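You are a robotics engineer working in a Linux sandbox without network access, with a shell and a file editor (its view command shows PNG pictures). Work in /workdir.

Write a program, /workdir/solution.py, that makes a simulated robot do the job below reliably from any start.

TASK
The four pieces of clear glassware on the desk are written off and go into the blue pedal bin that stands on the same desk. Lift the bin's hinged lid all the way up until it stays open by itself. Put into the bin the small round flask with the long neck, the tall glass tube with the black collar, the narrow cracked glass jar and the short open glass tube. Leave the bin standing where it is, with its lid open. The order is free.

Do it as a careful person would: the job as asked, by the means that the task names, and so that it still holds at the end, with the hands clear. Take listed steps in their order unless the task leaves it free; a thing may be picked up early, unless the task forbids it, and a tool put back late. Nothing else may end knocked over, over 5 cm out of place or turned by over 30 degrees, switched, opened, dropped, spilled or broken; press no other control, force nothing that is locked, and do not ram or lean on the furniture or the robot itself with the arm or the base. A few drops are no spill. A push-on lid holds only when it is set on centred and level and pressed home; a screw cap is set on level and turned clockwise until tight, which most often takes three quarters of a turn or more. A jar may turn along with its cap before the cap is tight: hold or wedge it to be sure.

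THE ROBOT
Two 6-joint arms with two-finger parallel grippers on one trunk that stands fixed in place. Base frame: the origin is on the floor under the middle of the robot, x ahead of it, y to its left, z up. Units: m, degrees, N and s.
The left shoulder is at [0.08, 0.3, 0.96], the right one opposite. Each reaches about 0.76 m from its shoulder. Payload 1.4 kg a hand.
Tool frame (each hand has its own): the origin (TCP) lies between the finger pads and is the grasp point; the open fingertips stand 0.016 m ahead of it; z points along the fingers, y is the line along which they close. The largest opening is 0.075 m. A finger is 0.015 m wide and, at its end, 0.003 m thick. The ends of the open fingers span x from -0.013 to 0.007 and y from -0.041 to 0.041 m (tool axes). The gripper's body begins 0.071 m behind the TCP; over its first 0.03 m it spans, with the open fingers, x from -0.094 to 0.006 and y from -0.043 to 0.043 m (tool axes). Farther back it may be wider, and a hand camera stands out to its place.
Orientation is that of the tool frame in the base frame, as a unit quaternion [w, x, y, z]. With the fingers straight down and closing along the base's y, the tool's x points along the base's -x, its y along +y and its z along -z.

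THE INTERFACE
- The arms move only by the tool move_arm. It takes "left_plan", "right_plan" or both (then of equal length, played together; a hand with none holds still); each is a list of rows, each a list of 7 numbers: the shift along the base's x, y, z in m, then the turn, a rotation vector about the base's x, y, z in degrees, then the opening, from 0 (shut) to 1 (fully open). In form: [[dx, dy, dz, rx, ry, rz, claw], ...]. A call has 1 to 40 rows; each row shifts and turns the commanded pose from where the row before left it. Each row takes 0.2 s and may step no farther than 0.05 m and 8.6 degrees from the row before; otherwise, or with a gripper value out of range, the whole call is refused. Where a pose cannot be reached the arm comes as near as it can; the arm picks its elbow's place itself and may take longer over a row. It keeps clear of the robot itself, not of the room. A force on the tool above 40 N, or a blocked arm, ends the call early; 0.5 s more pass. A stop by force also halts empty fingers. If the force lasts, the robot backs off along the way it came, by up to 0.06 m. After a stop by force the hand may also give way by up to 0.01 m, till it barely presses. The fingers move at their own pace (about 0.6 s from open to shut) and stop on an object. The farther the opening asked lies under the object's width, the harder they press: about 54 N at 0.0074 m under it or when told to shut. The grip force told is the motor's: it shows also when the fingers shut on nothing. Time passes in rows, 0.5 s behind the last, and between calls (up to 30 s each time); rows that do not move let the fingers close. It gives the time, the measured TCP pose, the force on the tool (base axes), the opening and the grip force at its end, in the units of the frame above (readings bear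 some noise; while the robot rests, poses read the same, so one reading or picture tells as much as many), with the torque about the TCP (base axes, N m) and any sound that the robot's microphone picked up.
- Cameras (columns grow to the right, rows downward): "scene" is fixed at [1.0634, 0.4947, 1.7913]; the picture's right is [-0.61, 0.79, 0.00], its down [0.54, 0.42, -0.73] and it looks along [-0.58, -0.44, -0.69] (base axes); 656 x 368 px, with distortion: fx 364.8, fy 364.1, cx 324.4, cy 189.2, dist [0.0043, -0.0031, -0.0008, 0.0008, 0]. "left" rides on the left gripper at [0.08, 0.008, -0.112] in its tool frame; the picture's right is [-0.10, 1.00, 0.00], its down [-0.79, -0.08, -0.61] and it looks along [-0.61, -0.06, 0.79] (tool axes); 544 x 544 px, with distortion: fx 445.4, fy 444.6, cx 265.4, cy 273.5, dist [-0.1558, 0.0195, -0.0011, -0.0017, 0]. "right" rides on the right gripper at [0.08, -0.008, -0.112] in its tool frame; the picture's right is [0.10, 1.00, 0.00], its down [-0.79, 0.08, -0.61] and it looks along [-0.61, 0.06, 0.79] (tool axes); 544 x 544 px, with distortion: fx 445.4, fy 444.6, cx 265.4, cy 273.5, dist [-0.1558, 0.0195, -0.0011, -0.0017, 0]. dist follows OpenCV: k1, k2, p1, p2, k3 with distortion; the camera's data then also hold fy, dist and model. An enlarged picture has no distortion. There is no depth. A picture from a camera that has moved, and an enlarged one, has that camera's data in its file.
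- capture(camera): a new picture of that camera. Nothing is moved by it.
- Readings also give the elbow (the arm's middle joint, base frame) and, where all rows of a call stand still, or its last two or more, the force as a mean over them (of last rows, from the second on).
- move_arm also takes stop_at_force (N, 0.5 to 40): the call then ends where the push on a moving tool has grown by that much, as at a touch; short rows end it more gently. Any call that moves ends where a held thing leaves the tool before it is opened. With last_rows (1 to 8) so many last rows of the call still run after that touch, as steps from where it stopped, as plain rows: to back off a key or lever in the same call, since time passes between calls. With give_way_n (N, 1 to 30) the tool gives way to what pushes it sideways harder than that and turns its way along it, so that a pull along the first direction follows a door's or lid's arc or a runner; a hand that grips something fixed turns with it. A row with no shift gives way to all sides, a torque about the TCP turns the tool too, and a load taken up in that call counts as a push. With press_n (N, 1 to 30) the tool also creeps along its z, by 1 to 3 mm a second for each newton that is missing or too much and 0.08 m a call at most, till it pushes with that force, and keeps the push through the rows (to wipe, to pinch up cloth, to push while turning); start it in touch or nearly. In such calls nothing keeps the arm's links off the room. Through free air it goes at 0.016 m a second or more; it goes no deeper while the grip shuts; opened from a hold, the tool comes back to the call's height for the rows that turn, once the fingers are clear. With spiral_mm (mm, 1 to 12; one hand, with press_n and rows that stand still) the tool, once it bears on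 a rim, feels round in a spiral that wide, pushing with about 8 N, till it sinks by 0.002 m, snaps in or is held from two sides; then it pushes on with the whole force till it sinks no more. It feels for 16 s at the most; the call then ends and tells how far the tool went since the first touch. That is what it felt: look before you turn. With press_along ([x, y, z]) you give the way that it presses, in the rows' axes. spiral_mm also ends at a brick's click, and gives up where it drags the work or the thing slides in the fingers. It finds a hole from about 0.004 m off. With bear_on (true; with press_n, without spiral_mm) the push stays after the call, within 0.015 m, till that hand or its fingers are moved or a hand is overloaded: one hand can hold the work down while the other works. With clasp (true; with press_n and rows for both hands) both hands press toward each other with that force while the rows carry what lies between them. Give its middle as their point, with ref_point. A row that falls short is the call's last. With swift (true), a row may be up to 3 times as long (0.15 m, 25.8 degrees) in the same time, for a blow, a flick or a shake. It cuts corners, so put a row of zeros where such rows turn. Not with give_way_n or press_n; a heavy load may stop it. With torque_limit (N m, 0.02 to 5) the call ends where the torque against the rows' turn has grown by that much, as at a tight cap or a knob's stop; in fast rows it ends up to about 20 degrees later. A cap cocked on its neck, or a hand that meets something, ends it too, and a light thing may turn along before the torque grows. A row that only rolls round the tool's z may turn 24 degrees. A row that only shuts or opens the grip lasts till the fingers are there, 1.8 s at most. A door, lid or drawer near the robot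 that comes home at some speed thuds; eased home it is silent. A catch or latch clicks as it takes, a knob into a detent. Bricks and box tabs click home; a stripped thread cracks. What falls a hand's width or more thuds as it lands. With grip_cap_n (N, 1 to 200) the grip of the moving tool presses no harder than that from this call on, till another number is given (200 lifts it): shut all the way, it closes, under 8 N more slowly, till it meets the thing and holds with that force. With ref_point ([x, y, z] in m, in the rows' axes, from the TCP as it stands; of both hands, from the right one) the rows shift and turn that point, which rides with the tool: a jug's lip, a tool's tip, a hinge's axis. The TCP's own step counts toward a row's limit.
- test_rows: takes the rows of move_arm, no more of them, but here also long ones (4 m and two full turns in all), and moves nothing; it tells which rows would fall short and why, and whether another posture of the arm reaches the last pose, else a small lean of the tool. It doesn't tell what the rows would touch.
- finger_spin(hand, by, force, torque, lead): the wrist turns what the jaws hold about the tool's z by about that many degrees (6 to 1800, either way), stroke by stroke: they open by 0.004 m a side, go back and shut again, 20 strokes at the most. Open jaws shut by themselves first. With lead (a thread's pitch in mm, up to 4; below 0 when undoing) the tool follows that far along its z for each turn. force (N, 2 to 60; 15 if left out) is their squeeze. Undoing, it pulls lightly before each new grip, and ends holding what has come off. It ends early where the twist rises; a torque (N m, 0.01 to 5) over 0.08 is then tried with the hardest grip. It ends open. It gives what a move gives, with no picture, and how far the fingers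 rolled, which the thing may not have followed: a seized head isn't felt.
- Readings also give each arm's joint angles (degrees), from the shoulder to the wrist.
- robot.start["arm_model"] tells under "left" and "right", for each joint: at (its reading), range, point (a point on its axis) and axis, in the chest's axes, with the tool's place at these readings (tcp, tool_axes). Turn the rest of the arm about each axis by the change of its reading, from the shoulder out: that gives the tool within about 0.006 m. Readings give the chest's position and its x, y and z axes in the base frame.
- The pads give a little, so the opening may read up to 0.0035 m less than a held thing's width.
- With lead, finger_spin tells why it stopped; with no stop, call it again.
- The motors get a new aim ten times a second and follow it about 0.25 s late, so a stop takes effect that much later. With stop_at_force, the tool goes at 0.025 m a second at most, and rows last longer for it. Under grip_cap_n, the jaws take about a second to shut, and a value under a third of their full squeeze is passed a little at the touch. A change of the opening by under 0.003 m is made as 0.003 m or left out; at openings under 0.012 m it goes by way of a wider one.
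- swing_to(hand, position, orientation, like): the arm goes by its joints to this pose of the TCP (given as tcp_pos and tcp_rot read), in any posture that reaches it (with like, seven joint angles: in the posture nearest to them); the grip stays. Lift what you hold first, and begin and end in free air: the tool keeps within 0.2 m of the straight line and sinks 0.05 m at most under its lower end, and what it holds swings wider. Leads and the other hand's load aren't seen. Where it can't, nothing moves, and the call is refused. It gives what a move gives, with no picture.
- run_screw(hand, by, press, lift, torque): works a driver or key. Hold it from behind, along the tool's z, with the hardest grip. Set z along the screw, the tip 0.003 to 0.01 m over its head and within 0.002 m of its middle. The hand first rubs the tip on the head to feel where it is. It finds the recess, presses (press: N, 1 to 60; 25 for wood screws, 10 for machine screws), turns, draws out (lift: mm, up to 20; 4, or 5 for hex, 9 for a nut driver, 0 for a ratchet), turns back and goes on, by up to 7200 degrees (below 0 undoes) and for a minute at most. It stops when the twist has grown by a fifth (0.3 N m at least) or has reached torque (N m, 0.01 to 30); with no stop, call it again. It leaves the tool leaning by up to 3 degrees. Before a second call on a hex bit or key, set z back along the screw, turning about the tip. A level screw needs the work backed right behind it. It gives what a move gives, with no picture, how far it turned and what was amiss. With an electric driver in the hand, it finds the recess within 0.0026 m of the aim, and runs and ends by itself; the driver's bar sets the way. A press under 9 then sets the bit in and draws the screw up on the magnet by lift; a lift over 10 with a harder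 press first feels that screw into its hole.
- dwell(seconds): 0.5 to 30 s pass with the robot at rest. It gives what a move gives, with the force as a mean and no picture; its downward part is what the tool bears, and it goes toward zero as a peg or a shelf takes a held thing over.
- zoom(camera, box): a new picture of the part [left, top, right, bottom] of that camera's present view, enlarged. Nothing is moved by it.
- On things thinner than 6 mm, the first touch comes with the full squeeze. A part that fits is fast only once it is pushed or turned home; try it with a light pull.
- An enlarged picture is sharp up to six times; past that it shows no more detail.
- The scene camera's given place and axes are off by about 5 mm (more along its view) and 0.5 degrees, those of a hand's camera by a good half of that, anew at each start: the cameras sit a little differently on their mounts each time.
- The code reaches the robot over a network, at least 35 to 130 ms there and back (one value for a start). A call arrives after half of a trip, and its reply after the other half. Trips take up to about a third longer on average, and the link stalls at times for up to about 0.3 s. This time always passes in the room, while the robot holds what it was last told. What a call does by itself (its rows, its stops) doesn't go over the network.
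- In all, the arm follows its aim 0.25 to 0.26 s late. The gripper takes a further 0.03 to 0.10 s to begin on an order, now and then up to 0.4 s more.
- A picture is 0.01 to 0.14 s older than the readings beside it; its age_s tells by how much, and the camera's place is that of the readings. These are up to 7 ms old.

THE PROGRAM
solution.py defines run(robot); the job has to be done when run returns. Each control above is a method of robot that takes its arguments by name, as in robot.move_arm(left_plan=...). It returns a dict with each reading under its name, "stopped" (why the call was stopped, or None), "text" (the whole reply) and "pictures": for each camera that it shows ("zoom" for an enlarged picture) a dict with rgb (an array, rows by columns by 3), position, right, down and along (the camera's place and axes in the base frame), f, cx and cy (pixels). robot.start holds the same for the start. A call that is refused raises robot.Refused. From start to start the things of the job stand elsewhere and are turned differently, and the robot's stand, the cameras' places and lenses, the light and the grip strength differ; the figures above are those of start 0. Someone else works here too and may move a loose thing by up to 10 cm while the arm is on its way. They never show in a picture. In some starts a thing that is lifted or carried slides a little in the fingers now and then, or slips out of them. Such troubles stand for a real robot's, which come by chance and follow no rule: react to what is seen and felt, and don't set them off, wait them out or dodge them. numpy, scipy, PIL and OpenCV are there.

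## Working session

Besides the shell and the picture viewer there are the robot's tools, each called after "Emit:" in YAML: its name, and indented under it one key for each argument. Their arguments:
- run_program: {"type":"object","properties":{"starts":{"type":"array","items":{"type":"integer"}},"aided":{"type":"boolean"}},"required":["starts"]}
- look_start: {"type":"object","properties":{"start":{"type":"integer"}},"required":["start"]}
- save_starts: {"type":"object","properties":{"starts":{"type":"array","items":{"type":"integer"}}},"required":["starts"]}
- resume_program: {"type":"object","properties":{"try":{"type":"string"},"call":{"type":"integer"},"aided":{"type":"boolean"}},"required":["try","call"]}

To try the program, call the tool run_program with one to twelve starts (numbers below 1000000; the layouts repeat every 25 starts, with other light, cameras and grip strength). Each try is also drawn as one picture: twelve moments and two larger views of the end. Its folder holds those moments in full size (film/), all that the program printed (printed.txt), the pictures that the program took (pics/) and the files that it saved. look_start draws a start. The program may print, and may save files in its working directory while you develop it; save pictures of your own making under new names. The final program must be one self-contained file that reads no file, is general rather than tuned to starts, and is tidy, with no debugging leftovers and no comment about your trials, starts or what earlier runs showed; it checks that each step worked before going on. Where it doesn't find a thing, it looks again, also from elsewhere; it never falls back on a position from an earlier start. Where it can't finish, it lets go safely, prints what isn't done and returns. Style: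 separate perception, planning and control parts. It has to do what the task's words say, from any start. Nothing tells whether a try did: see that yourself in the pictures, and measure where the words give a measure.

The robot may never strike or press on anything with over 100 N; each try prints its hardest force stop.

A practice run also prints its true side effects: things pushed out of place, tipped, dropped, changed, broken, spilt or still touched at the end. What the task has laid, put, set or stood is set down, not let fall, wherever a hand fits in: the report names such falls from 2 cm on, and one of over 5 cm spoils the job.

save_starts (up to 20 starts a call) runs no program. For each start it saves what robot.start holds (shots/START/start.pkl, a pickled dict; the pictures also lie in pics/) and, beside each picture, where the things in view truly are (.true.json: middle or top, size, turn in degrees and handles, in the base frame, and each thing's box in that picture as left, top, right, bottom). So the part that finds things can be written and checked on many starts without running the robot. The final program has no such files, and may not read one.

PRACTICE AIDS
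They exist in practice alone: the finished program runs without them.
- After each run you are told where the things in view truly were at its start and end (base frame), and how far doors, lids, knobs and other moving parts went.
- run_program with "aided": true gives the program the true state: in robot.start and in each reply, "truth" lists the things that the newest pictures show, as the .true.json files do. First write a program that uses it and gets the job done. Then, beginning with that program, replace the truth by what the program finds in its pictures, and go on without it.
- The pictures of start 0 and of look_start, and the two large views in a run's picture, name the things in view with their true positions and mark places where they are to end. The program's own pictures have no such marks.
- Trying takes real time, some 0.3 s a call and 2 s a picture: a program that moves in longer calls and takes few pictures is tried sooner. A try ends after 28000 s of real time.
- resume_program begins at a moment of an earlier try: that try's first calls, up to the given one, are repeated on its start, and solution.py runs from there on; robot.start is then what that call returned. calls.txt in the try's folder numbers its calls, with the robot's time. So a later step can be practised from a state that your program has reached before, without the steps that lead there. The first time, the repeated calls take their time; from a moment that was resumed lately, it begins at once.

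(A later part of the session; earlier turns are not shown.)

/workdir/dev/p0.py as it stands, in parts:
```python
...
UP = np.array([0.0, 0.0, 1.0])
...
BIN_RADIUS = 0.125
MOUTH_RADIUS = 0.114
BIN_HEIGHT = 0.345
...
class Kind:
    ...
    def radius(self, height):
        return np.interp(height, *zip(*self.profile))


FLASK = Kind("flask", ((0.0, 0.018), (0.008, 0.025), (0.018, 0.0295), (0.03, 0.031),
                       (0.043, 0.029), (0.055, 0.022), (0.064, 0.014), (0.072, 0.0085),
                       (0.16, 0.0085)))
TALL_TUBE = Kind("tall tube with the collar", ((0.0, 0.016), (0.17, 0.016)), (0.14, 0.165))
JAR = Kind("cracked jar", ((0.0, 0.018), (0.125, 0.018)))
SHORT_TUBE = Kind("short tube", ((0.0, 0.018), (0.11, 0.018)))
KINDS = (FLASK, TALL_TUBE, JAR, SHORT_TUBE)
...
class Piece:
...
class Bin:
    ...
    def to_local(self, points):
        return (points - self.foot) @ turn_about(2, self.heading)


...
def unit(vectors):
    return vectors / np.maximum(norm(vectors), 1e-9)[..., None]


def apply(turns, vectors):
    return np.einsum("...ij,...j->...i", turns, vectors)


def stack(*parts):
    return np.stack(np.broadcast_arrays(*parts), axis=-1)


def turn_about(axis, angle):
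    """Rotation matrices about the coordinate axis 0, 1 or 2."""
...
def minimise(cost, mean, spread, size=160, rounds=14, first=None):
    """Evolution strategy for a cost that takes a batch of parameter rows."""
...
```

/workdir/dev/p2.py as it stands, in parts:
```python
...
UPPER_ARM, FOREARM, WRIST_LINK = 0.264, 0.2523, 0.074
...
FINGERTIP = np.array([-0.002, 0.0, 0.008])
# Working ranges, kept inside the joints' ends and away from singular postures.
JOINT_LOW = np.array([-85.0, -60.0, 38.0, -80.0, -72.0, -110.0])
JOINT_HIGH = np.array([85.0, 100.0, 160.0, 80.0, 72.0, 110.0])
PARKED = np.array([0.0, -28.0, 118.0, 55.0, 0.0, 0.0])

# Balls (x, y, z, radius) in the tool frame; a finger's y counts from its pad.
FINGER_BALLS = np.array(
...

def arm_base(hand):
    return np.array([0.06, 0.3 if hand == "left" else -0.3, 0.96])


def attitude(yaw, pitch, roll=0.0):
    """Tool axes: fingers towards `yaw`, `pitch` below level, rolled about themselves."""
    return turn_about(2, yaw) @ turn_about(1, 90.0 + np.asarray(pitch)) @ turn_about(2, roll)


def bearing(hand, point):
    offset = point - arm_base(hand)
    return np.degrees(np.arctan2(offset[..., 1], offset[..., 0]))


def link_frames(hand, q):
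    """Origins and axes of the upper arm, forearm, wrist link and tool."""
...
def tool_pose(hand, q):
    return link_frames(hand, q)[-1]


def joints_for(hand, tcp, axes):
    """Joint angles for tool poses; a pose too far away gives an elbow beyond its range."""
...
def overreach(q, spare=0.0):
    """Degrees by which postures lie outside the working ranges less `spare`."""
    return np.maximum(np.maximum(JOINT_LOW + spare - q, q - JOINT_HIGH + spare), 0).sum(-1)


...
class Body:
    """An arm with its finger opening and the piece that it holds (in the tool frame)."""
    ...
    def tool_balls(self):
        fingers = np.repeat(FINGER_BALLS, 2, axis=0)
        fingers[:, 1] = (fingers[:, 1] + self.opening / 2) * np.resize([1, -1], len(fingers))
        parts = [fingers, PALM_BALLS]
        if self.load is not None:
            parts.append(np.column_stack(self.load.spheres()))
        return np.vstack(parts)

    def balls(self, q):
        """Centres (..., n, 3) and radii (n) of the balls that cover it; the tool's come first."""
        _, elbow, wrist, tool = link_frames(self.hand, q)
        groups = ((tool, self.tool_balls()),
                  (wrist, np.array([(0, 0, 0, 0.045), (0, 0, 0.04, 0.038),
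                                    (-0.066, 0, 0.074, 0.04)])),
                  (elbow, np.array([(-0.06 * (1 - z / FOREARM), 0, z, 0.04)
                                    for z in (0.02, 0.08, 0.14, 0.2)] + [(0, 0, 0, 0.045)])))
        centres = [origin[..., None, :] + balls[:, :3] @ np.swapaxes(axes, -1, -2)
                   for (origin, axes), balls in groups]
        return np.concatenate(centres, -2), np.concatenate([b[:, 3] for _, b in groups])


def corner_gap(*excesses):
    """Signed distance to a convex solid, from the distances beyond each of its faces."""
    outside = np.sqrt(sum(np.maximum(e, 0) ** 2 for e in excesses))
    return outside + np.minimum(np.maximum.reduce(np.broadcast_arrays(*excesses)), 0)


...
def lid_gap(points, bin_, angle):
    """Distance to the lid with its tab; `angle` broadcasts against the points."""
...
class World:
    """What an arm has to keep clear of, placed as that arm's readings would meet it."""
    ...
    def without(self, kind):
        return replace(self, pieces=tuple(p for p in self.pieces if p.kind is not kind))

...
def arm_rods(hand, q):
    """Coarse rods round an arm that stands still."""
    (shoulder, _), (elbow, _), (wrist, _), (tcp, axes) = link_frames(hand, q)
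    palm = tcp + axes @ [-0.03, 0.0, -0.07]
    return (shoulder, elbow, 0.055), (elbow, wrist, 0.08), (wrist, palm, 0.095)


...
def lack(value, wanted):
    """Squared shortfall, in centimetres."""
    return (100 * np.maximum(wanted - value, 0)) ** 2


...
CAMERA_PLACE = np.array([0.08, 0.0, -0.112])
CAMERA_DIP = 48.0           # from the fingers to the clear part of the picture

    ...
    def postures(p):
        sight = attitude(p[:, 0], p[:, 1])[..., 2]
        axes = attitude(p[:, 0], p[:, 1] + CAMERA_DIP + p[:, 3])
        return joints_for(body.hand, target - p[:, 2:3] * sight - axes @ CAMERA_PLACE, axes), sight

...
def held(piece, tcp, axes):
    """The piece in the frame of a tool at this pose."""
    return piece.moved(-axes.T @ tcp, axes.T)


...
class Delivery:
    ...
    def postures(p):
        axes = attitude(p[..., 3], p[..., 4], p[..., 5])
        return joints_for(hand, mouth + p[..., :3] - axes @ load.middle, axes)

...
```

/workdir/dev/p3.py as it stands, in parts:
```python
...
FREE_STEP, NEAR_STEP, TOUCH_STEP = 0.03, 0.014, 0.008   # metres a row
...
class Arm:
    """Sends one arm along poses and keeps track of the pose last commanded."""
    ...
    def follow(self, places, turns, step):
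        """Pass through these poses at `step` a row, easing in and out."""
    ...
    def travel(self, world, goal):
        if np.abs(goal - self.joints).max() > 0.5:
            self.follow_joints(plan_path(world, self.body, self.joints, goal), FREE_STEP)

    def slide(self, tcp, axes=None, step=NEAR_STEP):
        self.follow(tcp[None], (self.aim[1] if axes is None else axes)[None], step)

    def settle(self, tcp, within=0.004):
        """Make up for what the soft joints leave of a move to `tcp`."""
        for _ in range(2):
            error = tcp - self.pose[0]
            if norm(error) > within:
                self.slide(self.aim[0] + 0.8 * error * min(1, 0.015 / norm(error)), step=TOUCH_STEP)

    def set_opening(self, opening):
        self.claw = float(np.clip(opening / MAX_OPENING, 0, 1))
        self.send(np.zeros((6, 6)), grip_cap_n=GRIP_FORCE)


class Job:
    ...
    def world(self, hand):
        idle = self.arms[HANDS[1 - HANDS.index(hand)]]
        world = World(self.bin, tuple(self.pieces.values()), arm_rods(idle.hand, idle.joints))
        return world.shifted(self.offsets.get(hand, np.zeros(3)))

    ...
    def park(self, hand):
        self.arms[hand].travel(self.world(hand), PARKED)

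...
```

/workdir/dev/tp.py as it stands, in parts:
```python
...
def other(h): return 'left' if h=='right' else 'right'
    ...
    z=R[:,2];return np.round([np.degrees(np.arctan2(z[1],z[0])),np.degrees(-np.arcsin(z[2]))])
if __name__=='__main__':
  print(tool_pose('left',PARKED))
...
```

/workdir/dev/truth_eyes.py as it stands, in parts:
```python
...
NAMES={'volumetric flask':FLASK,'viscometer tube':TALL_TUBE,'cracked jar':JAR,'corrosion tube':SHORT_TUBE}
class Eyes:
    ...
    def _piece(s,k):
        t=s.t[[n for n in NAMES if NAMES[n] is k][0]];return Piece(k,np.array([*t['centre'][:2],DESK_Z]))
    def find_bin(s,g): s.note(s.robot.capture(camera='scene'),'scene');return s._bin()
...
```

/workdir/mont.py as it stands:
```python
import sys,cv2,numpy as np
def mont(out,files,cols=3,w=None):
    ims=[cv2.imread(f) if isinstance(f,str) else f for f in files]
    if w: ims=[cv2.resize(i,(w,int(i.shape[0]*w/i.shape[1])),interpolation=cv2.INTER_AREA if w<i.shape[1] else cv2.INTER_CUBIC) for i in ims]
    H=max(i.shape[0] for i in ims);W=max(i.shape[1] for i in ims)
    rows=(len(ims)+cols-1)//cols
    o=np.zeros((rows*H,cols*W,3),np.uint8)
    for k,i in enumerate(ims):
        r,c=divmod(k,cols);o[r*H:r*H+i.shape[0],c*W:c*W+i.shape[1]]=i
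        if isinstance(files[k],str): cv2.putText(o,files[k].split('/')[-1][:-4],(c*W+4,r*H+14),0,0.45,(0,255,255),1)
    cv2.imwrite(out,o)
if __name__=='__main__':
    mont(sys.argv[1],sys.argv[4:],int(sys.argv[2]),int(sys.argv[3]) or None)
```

View /workdir/tmp/m.png

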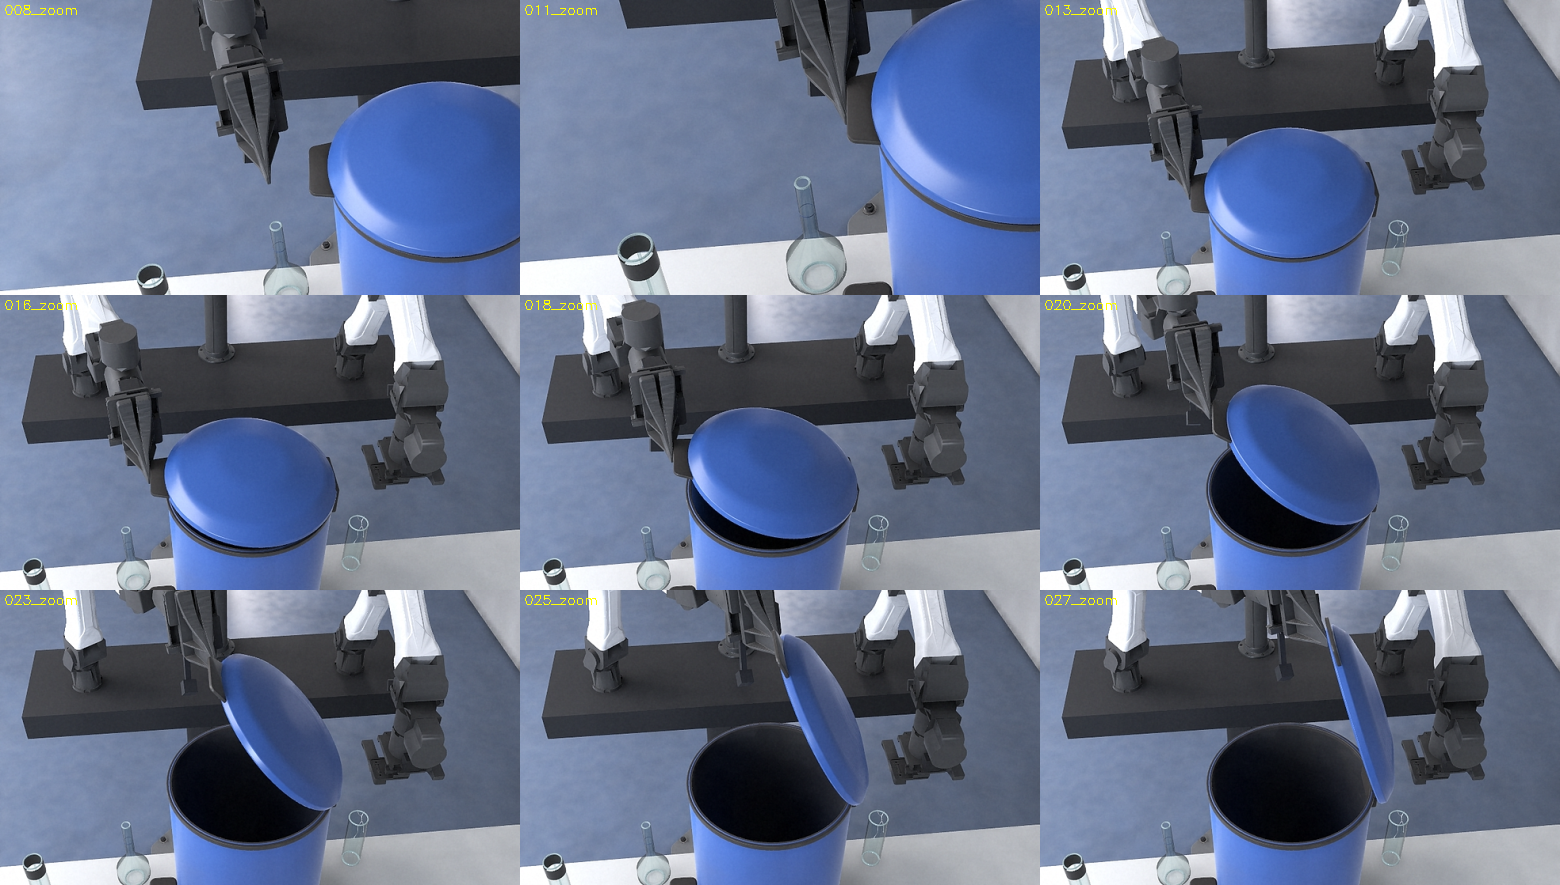

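```bash
cd /workdir && cat > dev/x.py <<'EOF'
import pickle
def run(robot):
    a=Arm(robot,'right');l=Arm(robot,'left');log=[]
    def goj(arm,q): arm.follow(*tool_pose(arm.hand,np.linspace(arm.joints,q,30)),0.035)
    q=np.array([0,-35,120,55,0,0.])
    goj(a,q)
    tcp,R=tool_pose('right',q);print(tcp)
    def look(target,place):
        s=unit(target-place);yaw=np.degrees(np.arctan2(s[1],s[0]));dip=-np.degrees(np.arcsin(s[2]))
        ax=attitude(yaw,dip+50);ql=joints_for('left',place-ax@CAMERA_PLACE,ax);print(ql.round());goj(l,ql)
    tgt=link_frames('right',q)[2][0]+[0.05,0,-0.08];print(tgt)
    look(tgt,np.array([tgt[0],0.12,tgt[2]]))
    for q in ([0,-35,120,55,0,0.],[0,-35,120,55,0,90.],[35,-35,120,55,0,0.]):
        goj(a,np.array(q))
        p=robot.capture(camera='left');z=robot.zoom(camera='left',box=[60,0,500,380])
        log.append((q,a.reading['right_joint angles'],a.pose,z['pictures']['zoom']))
    pickle.dump(log,open('w.pkl','wb'))
EOF
cat dev/p0.py dev/truth_eyes.py dev/p2.py dev/p3.py dev/x.py > solution.py; head -8 runs/010_start3/calls.txt; python3 - <<'EOF'
exec(open('/workdir/dev/tp.py').read().split("if __name__")[0])
q=np.array([0,-35,120,55,0,0.]);print([f[0] for f in link_frames('right',q)])
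tgt=link_frames('right',q)[2][0]+[0.05,0,-0.08];place=np.array([tgt[0],0.12,tgt[2]])
ax=attitude(-90,50);print(joints_for('left',place-ax@CAMERA_PLACE,ax))
EOF
```

```text
1 2.4 s move_arm
2 4.8 s move_arm
3 5.0 s capture
4 5.1 s zoom
5 5.2 s zoom
6 5.3 s zoom
7 5.4 s zoom
8 12.4 s move_arm
[array([ 0.08, -0.3 ,  0.96]), array([-0.071, -0.3  ,  1.176]), array([ 0.167, -0.3  ,  1.258]), array([ 0.288, -0.3  ,  1.045])]
[-56.749   2.582  68.679  73.682  20.637  26.669]
```

Emit:
resume_program:
  try: "runs/010_start3"
  call: 2
  aided: true

```text
start 3: the program ran to its end; ended at 20 s after 11 calls; force stops 0; side effects: glass bin lid was not taken as far as it goes; picture: runs/012_start3/film.png
truly, at the start (base frame, m): broken glass bin lid middle [0.59, -0.001, 1.093], turned to -0.0 degrees (shut 0.0, open 94.0); cracked jar middle [0.5, 0.214, 0.792], turned -137.0 degrees; broken glass bin middle [0.59, 0.0, 0.902], turned 0.0 degrees; volumetric flask middle [0.503, -0.203, 0.81], turned 109.0 degrees; corrosion tube middle [0.74, 0.316, 0.785], turned 114.0 degrees; viscometer tube middle [0.571, -0.352, 0.815], turned -51.0 degrees; broken glass bin pedal middle [0.59, -0.15, 0.769], turned to -0.0 degrees (shut 0.0, open 6.0)
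truly, at the end (base frame, m): broken glass bin lid middle [0.59, -0.001, 1.093], turned to -0.0 degrees (shut 0.0, open 94.0); cracked jar middle [0.5, 0.214, 0.792], turned -137.0 degrees; broken glass bin middle [0.59, 0.0, 0.902], turned 0.0 degrees; volumetric flask middle [0.503, -0.203, 0.81], turned 109.0 degrees; corrosion tube middle [0.74, 0.316, 0.785], turned 114.0 degrees; viscometer tube middle [0.571, -0.352, 0.815], turned -51.0 degrees; broken glass bin pedal middle [0.59, -0.15, 0.769], turned to -0.0 degrees (shut 0.0, open 6.0)
truly, parts that move: broken glass bin lid turns from 0 (shut) to 94 (open) degrees: -0 at the start, -0 to -0 on the way, -0 at the end; broken glass bin pedal turns from 0 (shut) to 6 (open) degrees: -0 at the start, -0 to -0 on the way, -0 at the end
[ 0.28817134 -0.3         1.04520064]
[ 0.21741543 -0.3         1.17756377]
[-57.   3.  69.  74.  21.  27.]
```

```bash
cd /workdir && cat > dev/ov.py <<'EOF'
import pickle,sys
exec(open('/workdir/dev/tp.py').read().split("if __name__")[0])
L=pickle.load(open('runs/012_start3/w.pkl','rb'))
ims=[]
for q,j,pose,c in L:
    q=joints_for('right',*pose)
    im=cv2.cvtColor(np.array(c['rgb']),cv2.COLOR_RGB2BGR);im=(255*(im/255.)**0.55).astype(np.uint8)
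    S=1.5;im=cv2.resize(im,None,fx=S,fy=S,interpolation=cv2.INTER_CUBIC)
    def pr(p):
        d=p-c['position'];z=d@c['along'];return (int(S*(c['cx']+c['f']*(d@c['right'])/z)),int(S*(c['cy']+c['f']*(d@c['down'])/z)))
    fr=link_frames('right',q);W=fr[2][0]+WRIST_LINK*fr[2][1][:,2]
    pts=[fr[0][0],fr[1][0],fr[2][0],W,W+fr[3][1]@[0,0,0.1663],fr[3][0]]
    for a,b in zip(pts,pts[1:]): cv2.line(im,pr(a),pr(b),(0,0,255),1)
    for p in pts: cv2.circle(im,pr(p),3,(0,255,255),1)
    print(im.shape,S*c['f']/((fr[2][0]-c['position'])@c['along'])/100,'px/cm',q.round(1))
    ims.append(im)
for i,im in enumerate(ims): cv2.imwrite(f'tmp/w{i}.png',im)
EOF
python3 dev/ov.py
```

```text
(816, 816, 3) 18.394304528330252 px/cm [ -0.3 -35.2 120.2  54.8  -0.3  -0.2]
(816, 816, 3) 18.38136319892313 px/cm [ -0.5 -35.1 120.2  54.8  -0.3  89.4]
(816, 816, 3) 21.523621731090902 px/cm [ 34.5 -35.5 120.2  54.9  -0.4   0.1]
```

View /workdir/tmp/w0.png

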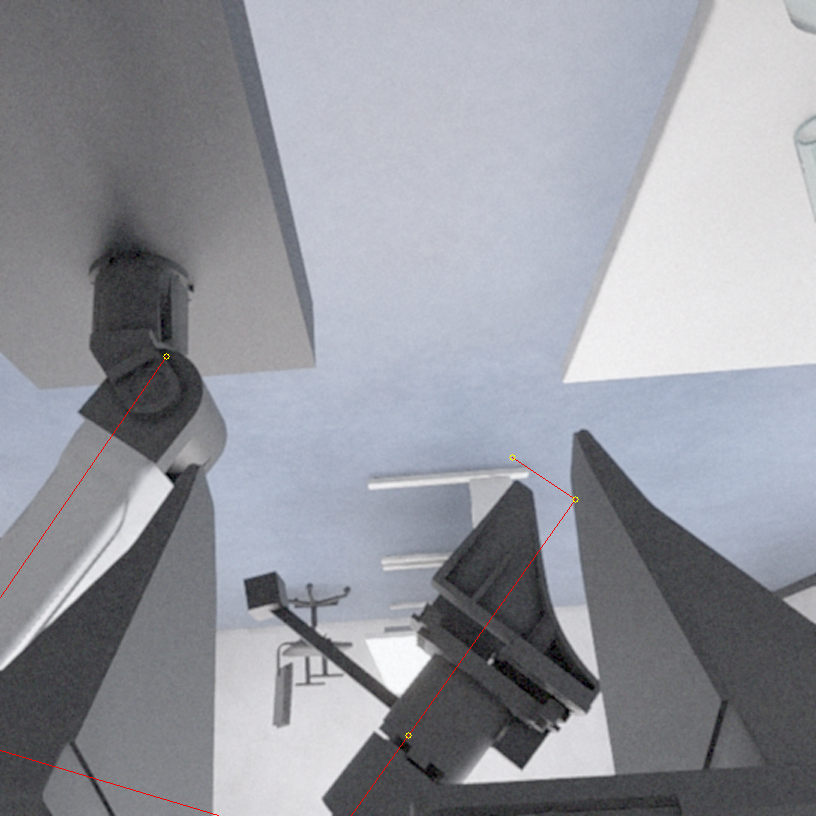

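```bash
cd /workdir && sed -i 's/dip+50/dip+19/; s/box=\[60,0,500,380\]/box=[100,0,440,280]/; s/tgt\[0\],0.12,tgt\[2\]/tgt[0],0.22,tgt[2]+0.02/' dev/x.py && sed -i 's/CAMERA_DIP = 48.0 /CAMERA_DIP = 20.0 /' dev/p2.py && cat dev/p0.py dev/truth_eyes.py dev/p2.py dev/p3.py dev/x.py > solution.py; python3 - <<'EOF'
exec(open('/workdir/dev/tp.py').read().split("if __name__")[0])
q=np.array([0,-35,120,55,0,0.]);print([f[0] for f in link_frames('right',q)])
tgt=link_frames('right',q)[2][0]+[0.05,0,-0.08];place=np.array([tgt[0],0.22,tgt[2]+0.02])
ax=attitude(-90,21);print(joints_for('left',place-ax@CAMERA_PLACE,ax))
EOF
```

```text
[array([ 0.08, -0.3 ,  0.96]), array([-0.071, -0.3  ,  1.176]), array([ 0.167, -0.3  ,  1.258]), array([ 0.288, -0.3  ,  1.045])]
[-25.102 -18.81   79.464  71.486  57.716  37.415]
```

Emit:
resume_program:
  try: "runs/010_start3"
  call: 2
  aided: true

```text
start 3: the program ran to its end; ended at 20 s after 11 calls; force stops 0; side effects: glass bin lid was not taken as far as it goes; picture: runs/013_start3/film.png
truly, at the start (base frame, m): broken glass bin lid middle [0.59, -0.001, 1.093], turned to -0.0 degrees (shut 0.0, open 94.0); cracked jar middle [0.5, 0.214, 0.792], turned -137.0 degrees; broken glass bin middle [0.59, 0.0, 0.902], turned 0.0 degrees; volumetric flask middle [0.503, -0.203, 0.81], turned 109.0 degrees; corrosion tube middle [0.74, 0.316, 0.785], turned 114.0 degrees; viscometer tube middle [0.571, -0.352, 0.815], turned -51.0 degrees; broken glass bin pedal middle [0.59, -0.15, 0.769], turned to -0.0 degrees (shut 0.0, open 6.0)
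truly, at the end (base frame, m): broken glass bin lid middle [0.59, -0.001, 1.093], turned to -0.0 degrees (shut 0.0, open 94.0); cracked jar middle [0.5, 0.214, 0.792], turned -137.0 degrees; broken glass bin middle [0.59, 0.0, 0.902], turned 0.0 degrees; volumetric flask middle [0.503, -0.203, 0.81], turned 109.0 degrees; corrosion tube middle [0.74, 0.316, 0.785], turned 114.0 degrees; viscometer tube middle [0.571, -0.352, 0.815], turned -51.0 degrees; broken glass bin pedal middle [0.59, -0.15, 0.769], turned to -0.0 degrees (shut 0.0, open 6.0)
truly, parts that move: broken glass bin lid turns from 0 (shut) to 94 (open) degrees: -0 at the start, -0 to -0 on the way, -0 at the end; broken glass bin pedal turns from 0 (shut) to 6 (open) degrees: -0 at the start, -0 to -0 on the way, -0 at the end
[ 0.28817134 -0.3         1.04520064]
[ 0.21741543 -0.3         1.17756377]
[-25. -19.  79.  72.  57.  37.]
```

```bash
cd /workdir && sed -i 's/012_start3/013_start3/' dev/ov.py && python3 dev/ov.py && python3 mont.py tmp/m.png 2 900 tmp/w0.png tmp/w1.png
```

```text
(816, 816, 3) 18.72945253215458 px/cm [ -0.3 -35.  120.1  54.9  -0.3  -0.2]
(816, 816, 3) 18.70723899206198 px/cm [ -0.7 -35.1 120.2  54.9  -0.5  89.2]
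(816, 816, 3) 21.075641411252615 px/cm [ 34.6 -35.2 120.2  54.9  -0.3   0.5]
```

View /workdir/tmp/m.png

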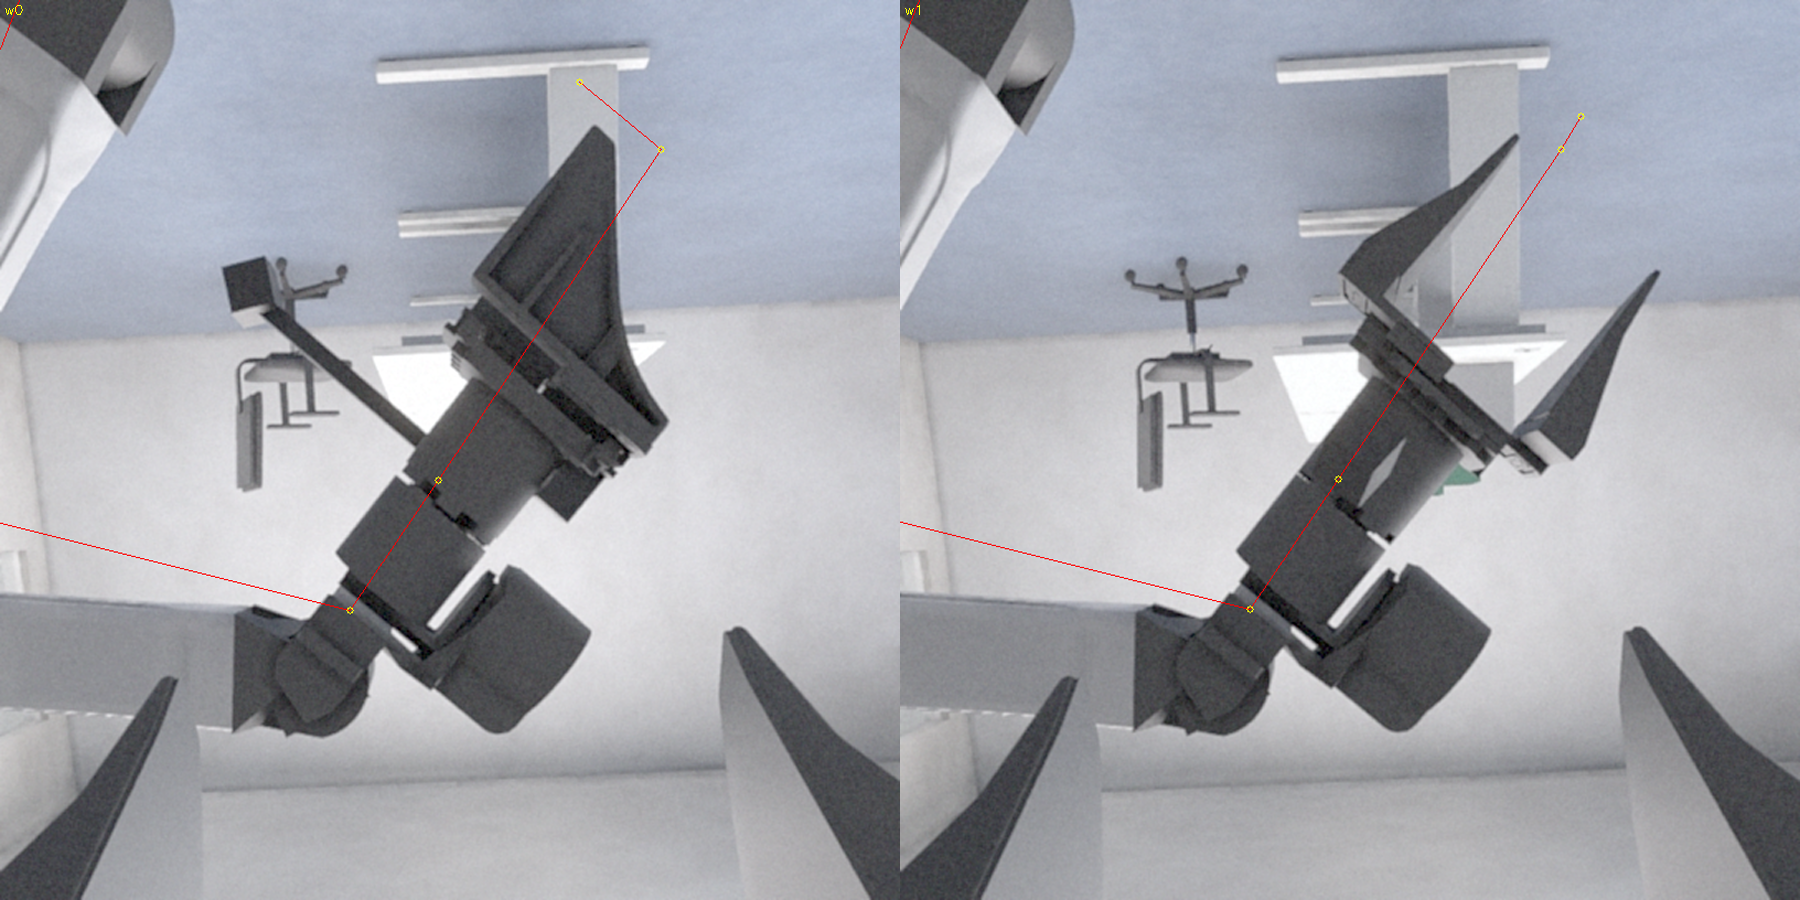

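```bash
cd /workdir && cat > dev/deep.py <<'EOF'
import sys
exec(open('/workdir/dev/tp.py').read().split("if __name__")[0])
from scipy.optimize import minimize
LO=np.array([-100,-60,17,-86,-86,-116.]);HI=np.array([100,110,170,86,86,116.])
def tool_pts(w):
    P=[]
    for s in(-1,1):
        P+=[(-0.003,s*(w/2+0.002),0.011,0.007)]
        P+=[(x,s*(w/2+0.02),-0.063,0.006) for x in(0.0,-0.088)]
        P+=[(x,s*0.038,z,0.005) for x in(0.001,-0.089) for z in(-0.076,-0.095)]
    P+=[(0.085,0,-0.118,0.017),(0.05,0,-0.122,0.006),(0.02,0,-0.125,0.006),(-0.082,0,-0.112,0.014)]
    P+=[(-0.044,0,z,0.03) for z in np.arange(-0.11,-0.19,-0.012)]
    return np.array(P)
LINK=np.array([(0,0,0,0.033),(0,0,0.02,0.028),(0,0,0.04,0.028),(-0.062,0,0.074,0.038)])
FORE=np.array([(-0.06*(1-z/FOREARM),0,z,0.034) for z in np.arange(0.08,0.25,0.012)])
def geo(q,al,kind,w):
    _,e,wr,t=link_frames('left',q)
    ax=np.stack([np.sin(np.radians(al)),0*al,np.cos(np.radians(al))],-1) # tool frame, top->foot
    g=np.array([0,0,0.006]);L=kind.length-0.012
    hs=np.linspace(0,1,6)
    down=apply(t[1],ax);top=t[0]+t[1]@g
    C=[t[0][...,None,:]+tool_pts(w)[:,:3]@np.swapaxes(t[1],-1,-2),wr[0][...,None,:]+LINK[:,:3]@np.swapaxes(wr[1],-1,-2),e[0][...,None,:]+FORE[:,:3]@np.swapaxes(e[1],-1,-2),
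       top[...,None,:]+down[...,None,:]*((L-0.01)*hs)[:,None]]
    R=np.concatenate([tool_pts(w)[:,3],LINK[:,3],FORE[:,3],kind.radius(L-(L-0.01)*hs)])
    foot=top+L*down;tilt=np.degrees(np.arccos(np.clip(-down[...,2],-1,1)))
    low=foot[...,2]-kind.radius(0)*np.sin(np.radians(tilt))
    return np.concatenate(C,-2),R,low,tilt,foot
def wall(C,d):
    out=np.hypot(C[...,0]-0.06-d,C[...,1]-0.3)
    return corner_gap(np.maximum(out-BIN_RADIUS,MOUTH_RADIUS-out),C[...,2]-1.075),out
def solve(d,kind,c,maxtilt,r0):
    w=2*kind.radius(kind.length)
    def cost(p):
        C,R,low,tilt,foot=geo(p[:,:6],p[:,6],kind,w);g,out=wall(C,d);g=g-R
        n=len(tool_pts(w));outside=np.maximum(out[:,:n]-0.114,0)*(C[:,:n,2]<1.075);o2=np.maximum(out[:,-6:]-0.114,0)
        return 100*low+8*lack(g,c).sum(1)+300*(outside.sum(1)+o2.sum(1))+(np.maximum(np.maximum(LO-p[:,:6],p[:,:6]-HI),0)**2).sum(1)+0.3*np.maximum(tilt-maxtilt,0)**2+np.maximum(np.abs(p[:,6])-75,0)**2
    b,v=minimise(cost,[0,60,35,55,0,r0,0],[3,8,10,15,12,20,25],size=150,rounds=45,first=800)
    C,R,low,tilt,foot=geo(b[None,:6],b[None,6],kind,w)
    return v,low[0]-0.753,tilt[0],b,(wall(C,d)[0]-R).min()
if __name__=='__main__':
  for d in(0.532,0.551,0.566,0.586,0.609,0.632,0.664,0.695):
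    for mt in(6,60):
        r=min((solve(d,SHORT_TUBE,0.005,mt,r0) for r0 in(0,45,90,110)),key=lambda r:r[0])
        print(d,'maxtilt',mt,'fall %.3f tilt %.0f gap %.4f'%(r[1],r[2],r[4]),r[3].round(0),'lean',(r[3][1:4].sum()).round())
EOF
time python3 dev/deep.py
```

```text
0.532 maxtilt 6 fall -0.008 tilt 6 gap 0.0042 [ -2.  58.  47.  74.  12. 116.  10.] lean 179.0
0.532 maxtilt 60 fall -0.009 tilt 10 gap 0.0042 [ -1.  58.  47.  73.  13. 116.  19.] lean 179.0
0.551 maxtilt 6 fall 0.003 tilt 6 gap 0.0045 [ -2.  61.  39.  76.   6. 116.   3.] lean 176.0
0.551 maxtilt 60 fall 0.001 tilt 10 gap 0.0043 [ -1.  61.  41.  73.  11. 116.  11.] lean 175.0
0.566 maxtilt 6 fall 0.014 tilt 6 gap 0.0043 [ -3.  64.  33.  76.  -1. 116.  -4.] lean 173.0
0.566 maxtilt 60 fall 0.010 tilt 13 gap 0.0045 [ -1.  63.  36.  72.  12. 116.   6.] lean 171.0
0.586 maxtilt 6 fall 0.032 tilt 6 gap 0.0043 [ -3.  68.  24.  76. -10. 116. -14.] lean 168.0
0.586 maxtilt 60 fall 0.023 tilt 17 gap 0.0045 [ -2.  66.  27.  71.   8. 116.   1.] lean 165.0
0.609 maxtilt 6 fall 0.052 tilt 6 gap 0.0045 [-0. 69. 22. 52. 29. 41. 46.] lean 143.0
0.609 maxtilt 60 fall 0.042 tilt 25 gap 0.0043 [ -1.  71.  17.  69.  11. 116.  -1.] lean 157.0
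0.632 maxtilt 6 fall 0.086 tilt 6 gap 0.0036 [  1.  71.  17.  40. -15. -19.  54.] lean 127.0
0.632 maxtilt 60 fall 0.129 tilt 33 gap 0.0039 [ -0.  66.  17.  58.  -2. 116. -21.] lean 142.0
0.664 maxtilt 6 fall 0.141 tilt 6 gap 0.0044 [-1. 69. 17. 28. 13. 12. 66.] lean 114.0
0.664 maxtilt 60 fall 0.177 tilt 12 gap 0.0048 [-1. 55. 17. 69.  4. 24. 37.] lean 141.0
0.695 maxtilt 6 fall 0.205 tilt 6 gap 0.0046 [-0. 54. 17. 60.  2. 10. 48.] lean 131.0
0.695 maxtilt 60 fall 0.189 tilt 21 gap 0.0047 [-1. 56. 17. 62.  6. 36. 40.] lean 135.0
real	0m4.688s
user	0m4.590s
sys	0m0.180s
```

```bash
cd /workdir && python3 - <<'EOF'
s=open('dev/p2.py').read()
a=s.index("# Balls (x, y, z, radius)");b=s.index("def arm_base")
s=s[:a]+'''# Balls (x, y, z, radius) along the edges of each part, in that part's frame.
# A finger's y counts from its pad.
FINGER_BALLS = np.array(
    [(0.001, -0.001, 0.011, 0.005), (-0.006, -0.001, 0.010, 0.005),
     (0.001, 0.001, -0.008, 0.005), (-0.018, 0.001, -0.011, 0.005),
     (0.001, 0.006, -0.027, 0.005), (-0.036, 0.007, -0.031, 0.005),
     (0.000, 0.014, -0.046, 0.006), (-0.058, 0.014, -0.049, 0.006)]
    + [(x, 0.021, -0.064, 0.006) for x in (0.0, -0.029, -0.059, -0.088)])
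PALM_BALLS = np.array(
    [(x, y, -0.086, 0.012) for x in (-0.004, -0.031, -0.057, -0.084) for y in (-0.033, 0.033)]
    + [(-0.004, 0.0, -0.086, 0.012), (-0.084, 0.0, -0.086, 0.012), (-0.082, 0.0, -0.112, 0.014)]
    + [(-0.044, 0.0, z, 0.03) for z in (-0.115, -0.135, -0.155, -0.175)]
    + [(x, 0.0, -0.124 + x / 14, 0.008) for x in (0.005, 0.025, 0.045, 0.063)]
    + [(0.085, 0.0, -0.118, 0.017)])
WRIST_BALLS = np.array([(0, 0, 0, 0.034), (0, 0, 0.02, 0.029), (0, 0, 0.04, 0.029),
                        (-0.062, 0, 0.074, 0.038)])
FOREARM_BALLS = np.array([(-0.06 * (1 - z / FOREARM), 0, z, 0.035)
                          for z in (0.04, 0.09, 0.13, 0.16, 0.185, 0.205, 0.22, 0.235)]
                         + [(0, 0, 0, 0.045)])
TIP_BALLS = 8               # the first balls of a hand: the ends of both fingers


'''+s[b:]
a=s.index("        groups = ((tool, self.tool_balls()),");b=s.index("        centres = [origin")
s=s[:a]+"        groups = (tool, self.tool_balls()), (wrist, WRIST_BALLS), (elbow, FOREARM_BALLS)\n"+s[b:]
s=s.replace('''# Working ranges, kept inside the joints' ends and away from singular postures.
JOINT_LOW = np.array([-85.0, -60.0, 38.0, -80.0, -72.0, -110.0])
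JOINT_HIGH = np.array([85.0, 100.0, 160.0, 80.0, 72.0, 110.0])''','''# Working ranges, kept inside the joints' ends and away from singular postures.
JOINT_LOW = np.array([-85.0, -60.0, 22.0, -84.0, -75.0, -115.0])
JOINT_HIGH = np.array([85.0, 100.0, 160.0, 84.0, 75.0, 115.0])''')
open('dev/p2.py','w').write(s)
EOF
cat > dev/deep2.py <<'EOF'
FLOOR=0.023
def refine_path(residuals, path, stiffness, rounds=60):
    """Damped Gauss-Newton for a smooth joint path whose postures each have their own residuals."""
    count = len(path)
    steps = np.kron(np.diff(np.eye(count), axis=0), np.diag(stiffness))
    smooth = steps.T @ steps
    def total(q):
        return np.square(residuals(q)).sum() + q.ravel() @ smooth @ q.ravel()
    damping, cost = 0.05, total(path)
    for _ in range(rounds):
        values = residuals(path + np.vstack([np.zeros(6), 0.01 * np.eye(6)])[:, None])
        slopes = np.moveaxis(values[1:] - values[0], 0, 1) / 0.01
        normal = smooth + block_diag(*(slopes @ np.swapaxes(slopes, 1, 2)))
        gradient = apply(slopes, values[0]).ravel() + smooth @ path.ravel()
        for _ in range(8):
            trial = path - np.linalg.solve(normal + damping * np.eye(path.size), gradient).reshape(-1, 6)
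            if (value := total(trial)) < cost:
                break
            damping *= 4
        else:
            break
        path, cost, gain, damping = trial, value, cost - value, damping / 3
        if gain < 1e-4 * cost:
            break
    return path, cost
from scipy.linalg import block_diag
def hanging(kind,slant,bite):
    down=turn_about(1,slant)[:,2]
    top=np.array([-0.002,0,0.016])-bite*down
    return Piece(kind,top+kind.length*down,-down)
def funnel_gaps(world,body,q):
    centres,radii=body.balls(q);n=len(body.tool_balls())
    local=world.bin.to_local(centres);out=np.hypot(local[...,0],local[...,1])
    gap=np.concatenate([corner_gap(MOUTH_RADIUS-out[...,:n],local[...,:n,2]-BIN_HEIGHT),
        corner_gap(out[...,n:]-BIN_RADIUS,MOUTH_RADIUS-out[...,n:],local[...,n:,2]-BIN_HEIGHT)],-1)
    return np.minimum(gap,lid_gap(centres,world.bin,world.bin.lid))-radii
def load_state(world,body,q):
    tcp,axes=tool_pose(body.hand,q);foot=tcp+axes@body.load.foot;up=axes@body.load.axis
    low=foot[...,2]-body.load.kind.radius(0)*np.hypot(up[...,0],up[...,1])-world.desk-FLOOR
    return low,foot,up
def plan_descent(world,body,roll,wt=1.0,soft=0.005,end=0.004,N=16):
    levels=np.linspace(BIN_HEIGHT-FLOOR+0.03,end,N);t=np.linspace(0,1,N)
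    def res(q):
        g=funnel_gaps(world,body,q);low,foot,up=load_state(world,body,q)
        x=(0.012-g)/soft
        return np.concatenate([np.logaddexp(0,x),((low-levels)/0.012)[...,None],wt*up[...,:2]/0.1*np.clip(4*t-3,0,1)[:,None],
            np.maximum(JOINT_LOW+1.5-q,0)+np.maximum(q-JOINT_HIGH+1.5,0)],-1)
    q=stack(bearing(body.hand,world.bin.foot),5+58*t**0.7,55-20*t,0,0,roll);q[:,3]=125+35*t-q[:,1]-q[:,2]
    q,c=refine_path(res,q,np.array([.2,.1,.1,.1,.1,.1]))
    low,foot,up=load_state(world,body,q)
    return q,c,low[-1],np.degrees(np.arccos(up[-1,2])),funnel_gaps(world,body,q).min(1)
EOF
cat > dev/t.py <<'EOF'
exec(open('/workdir/dev/tp.py').read().split("if __name__")[0]+open('/workdir/dev/deep2.py').read())
for h,bx,by in(('left',.59,.15),('left',.59,.05),('left',.59,0),('right',.59,0.05),('left',.64,.05)):
  w=World(Bin(np.array([bx,by,.73]),0,94),(),arm_rods(other(h),PARKED));print(h,bx,by)
  for wt in(0,1):
    R=[];t=time.time()
    for al in(-15,0,15,30,45,60):
      for roll in(0,50,110):
        body=Body(h,0.036,hanging(SHORT_TUBE,al,0.016));q,c,low,tilt,g=plan_descent(w,body,roll,wt)
        R.append((c,al,roll,low,tilt,g.min(),g[-1],q[-1].round(),q[0].round()))
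    for r in sorted(R,key=lambda r:r[0])[:2]: print('  wt',wt,'c%.0f al%d r%d fall %.3f tilt %.0f gap %.4f %.4f'%r[:7],r[7],r[8],'%.1f'%(time.time()-t))
EOF
python3 dev/t.py
```

```text
left 0.59 0.15
  wt 0 c6 al-15 r110 fall 0.019 tilt 11 gap 0.0120 0.0120 [-20.  60.  38.  71.  -3. 114.] [-21.  37.  25.  70. -11. 114.] 1.9
  wt 0 c6 al-15 r50 fall 0.019 tilt 11 gap 0.0120 0.0120 [-20.  60.  38.  71.  -3. 114.] [-22.  38.  24.  71. -13. 110.] 1.9
  wt 1 c8 al-15 r50 fall 0.023 tilt 4 gap 0.0113 0.0113 [-20.  62.  36.  75. -10. 114.] [-22.  38.  23.  72. -14. 113.] 1.8
  wt 1 c8 al-15 r110 fall 0.023 tilt 4 gap 0.0114 0.0114 [-20.  61.  36.  75. -10. 114.] [-22.  38.  23.  72. -13. 114.] 1.8
left 0.59 0.05
  wt 0 c18 al-15 r110 fall 0.033 tilt 19 gap 0.0094 0.0094 [-28.  66.  25.  70.   1. 114.] [-32.  40.  23.  65.  -8. 114.] 2.0
  wt 0 c20 al0 r110 fall 0.032 tilt 18 gap 0.0089 0.0089 [-28.  66.  25.  70.   2. 114.] [-31.  39.  23.  67.  -1. 114.] 2.0
  wt 1 c29 al-15 r110 fall 0.035 tilt 11 gap 0.0081 0.0081 [-29.  67.  23.  74.  -8. 114.] [-31.  40.  23.  64.  -8. 114.] 1.8
  wt 1 c37 al0 r110 fall 0.030 tilt 16 gap 0.0071 0.0071 [-28.  67.  23.  74.  -1. 114.] [-31.  39.  23.  68.  -1. 113.] 1.8
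left 0.59 0
  wt 0 c57 al60 r110 fall 0.056 tilt 17 gap 0.0035 0.0035 [-30.  67.  23.  50.  25.  40.] [-38.  31.  37.  48.  13.  42.] 2.1
  wt 0 c75 al-15 r110 fall 0.050 tilt 29 gap 0.0019 0.0019 [-31.  67.  23.  63.   8. 114.] [-36.  38.  23.  68.   5. 113.] 2.1
  wt 1 c66 al60 r110 fall 0.061 tilt 12 gap 0.0055 0.0055 [-29.  67.  23.  48.  29.  34.] [-34.  43.  23.  45.  14.  48.] 1.9
  wt 1 c70 al45 r110 fall 0.057 tilt 7 gap 0.0032 0.0032 [-30.  67.  23.  49.  24.  35.] [-35.  31.  26.  66.   6.  35.] 1.9
right 0.59 0.05
  wt 0 c288 al-15 r110 fall 0.083 tilt 35 gap -0.0097 -0.0097 [ 32.  67.  23.  55.   8. 114.] [ 32.  23.  47.  61.   2. 108.] 1.9
  wt 0 c308 al0 r110 fall 0.081 tilt 36 gap -0.0100 -0.0100 [ 32.  67.  23.  56.   9. 114.] [ 32.  22.  48.  61.   2. 108.] 1.9
  wt 1 c342 al-15 r110 fall 0.079 tilt 32 gap -0.0106 -0.0106 [ 32.  67.  23.  56.   2. 114.] [ 31.  34.  31.  64.   2. 100.] 2.0
  wt 1 c361 al30 r110 fall 0.075 tilt 23 gap -0.0054 -0.0054 [32. 67. 23. 43. 20. 36.] [ 33.  25.  46.  60.   4. 105.] 2.0
left 0.64 0.05
  wt 0 c140 al60 r110 fall 0.078 tilt 15 gap -0.0008 -0.0008 [-24.  67.  23.  41.  22.  33.] [-25.  33.  27.  60.  10.  40.] 1.7
  wt 0 c153 al45 r110 fall 0.078 tilt 14 gap -0.0008 -0.0008 [-24.  67.  23.  41.  20.  33.] [-26.  28.  37.  58.   7.  51.] 1.7
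  wt 1 c147 al60 r110 fall 0.081 tilt 10 gap -0.0002 -0.0002 [-24.  67.  23.  40.  23.  27.] [-24.  31.  31.  59.  11.  40.] 1.6
  wt 1 c225 al45 r110 fall 0.077 tilt 11 gap -0.0049 -0.0009 [-24.  67.  23.  41.  21.  28.] [-25.  28.  36.  60.   8.  51.] 1.6
```

```bash
cd /workdir && cat > dev/x.py <<'EOF'
np.set_printoptions(precision=3,suppress=True,linewidth=170)
def tr(robot,name):
    r=robot.capture(camera='scene');T={t['name']:t for t in r['truth']};return T
def best_plan(world,hand,piece,bite,wt,end,slants=(-15,0,15,30,45,60)):
    R=[];w=world.without(piece.kind)
    for al in slants:
        load=hanging(piece.kind,al,bite);body=Body(hand,2*piece.kind.radius(1),load)
        yaw=np.arange(-180,180,5.);axes=attitude(yaw,90-al);tcp=piece.foot-axes@load.foot
        way=np.stack([tcp,tcp-0.06*axes[...,2],tcp+0.05*UP],1);q=joints_for(hand,way,axes[:,None])
        c,r=Body(hand).balls(q);g=(w.gap(c)-r).min((1,2))
        cost=overreach(q,8).max(1)*10+lack(g,0.04)+np.abs(q[:,0,5])/100+np.abs(q[:,0,4])/50;i=cost.argmin()
        if cost[i]>8: continue
        for roll in(0,50,110):
            path,c,low,tilt,gg=plan_descent(w,body,roll,wt,end=end);R.append((c,al,low,tilt,gg.min(),path,load,tcp[i],axes[i]))
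    return min(R,key=lambda r:r[0])
def deliver(j,kind,hand,bite=0.018,wt=1,end=0.004,slants=(-15,0,15,30,45,60)):
    robot=j.robot;arm=j.arms[hand];world=j.world(hand);name=[n for n in NAMES if NAMES[n] is kind][0]
    piece=j.pieces[kind];c,al,low,tilt,g,path,load,tcp,axes=best_plan(world,hand,piece,bite,wt,end,slants)
    print('==',name,hand,'slant',al,'fall %.3f tilt %.0f gap %.4f'%(low,tilt,g),path[-1].round())
    arm.set_opening(0.07);arm.travel(world,joints_for(hand,tcp-0.06*axes[:,2],axes));robot.capture(camera=hand)
    arm.slide(tcp,step=TOUCH_STEP);arm.settle(tcp,0.002);print(' at grasp',(arm.pose[0]-tcp)*1000)
    arm.set_opening(0);print(' grip',arm.opening);robot.capture(camera=hand)
    arm.load=held(piece,*arm.pose);del j.pieces[kind]
    def rep(tag):
        T=tr(robot,name);p,R=arm.pose;m=p+R@arm.load.middle;up=R@arm.load.axis;t=T.get(name,{});b=T['broken glass bin']
        print(' ',tag,'lag',((p-arm.aim[0])*1000).round(),'rot',Rotation.from_matrix(R@arm.aim[1].T).as_rotvec(degrees=True).round(),'pred',m,'%.0f'%np.degrees(np.arccos(up[2])),'true',t.get('centre'),t.get('tilt'),'bin',b['centre'],b.get('tilt'),'F',arm.reading[hand+'_force'],arm.reading.get('heard') or '')
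    rep('shut');arm.slide(arm.aim[0]+0.05*UP);rep('lift')
    arm.travel(j.world(hand),path[0]);rep('entry');robot.capture(camera=hand)
    for a,b in((0,5),(5,9),(9,12),(12,15)):
        arm.follow(*tool_pose(hand,path[a:b+1]),TOUCH_STEP);rep(b);robot.capture(camera=hand)
    arm.set_opening(arm.opening+0.012);rep('open');arm.load=None
    arm.follow(*tool_pose(hand,path[::-1][:13]),NEAR_STEP);T=tr(robot,name);print('  end',T.get(name,{}).get('centre'),T.get(name,{}).get('tilt'),T['broken glass bin']['centre']);robot.capture(camera=hand)
    j.park(hand)
def run(robot):
    j=Job(robot);robot.start['pictures']['scene']=robot.capture(camera='scene')['pictures']['scene']
    j.binned={None};j.eyes.save=lambda:0;j.bin=j.eyes.find_bin(None);j.pieces={k:j.eyes._piece(k) for k in KINDS}
    for k,h in ((JAR,'left'),(SHORT_TUBE,'left'),(FLASK,'right'),(TALL_TUBE,'right')):
        try: deliver(j,k,h)
        except Failed as e: print(e);break
EOF
cat dev/p0.py dev/truth_eyes.py dev/p2.py dev/deep2.py dev/p3.py dev/x.py > solution.py; sed -n 28,42p runs/010_start3/calls.txt
```

```text
28 46.4 s capture
29 48.5 s move_arm
30 48.6 s capture
31 53.4 s move_arm
32 53.6 s capture
33 57.2 s move_arm
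34 57.4 s capture
35 62.8 s move_arm
36 66.0 s move_arm
37 66.2 s capture
38 69.3 s move_arm
39 69.4 s capture
40 71.0 s move_arm
41 71.2 s capture
42 73.2 s move_arm
```

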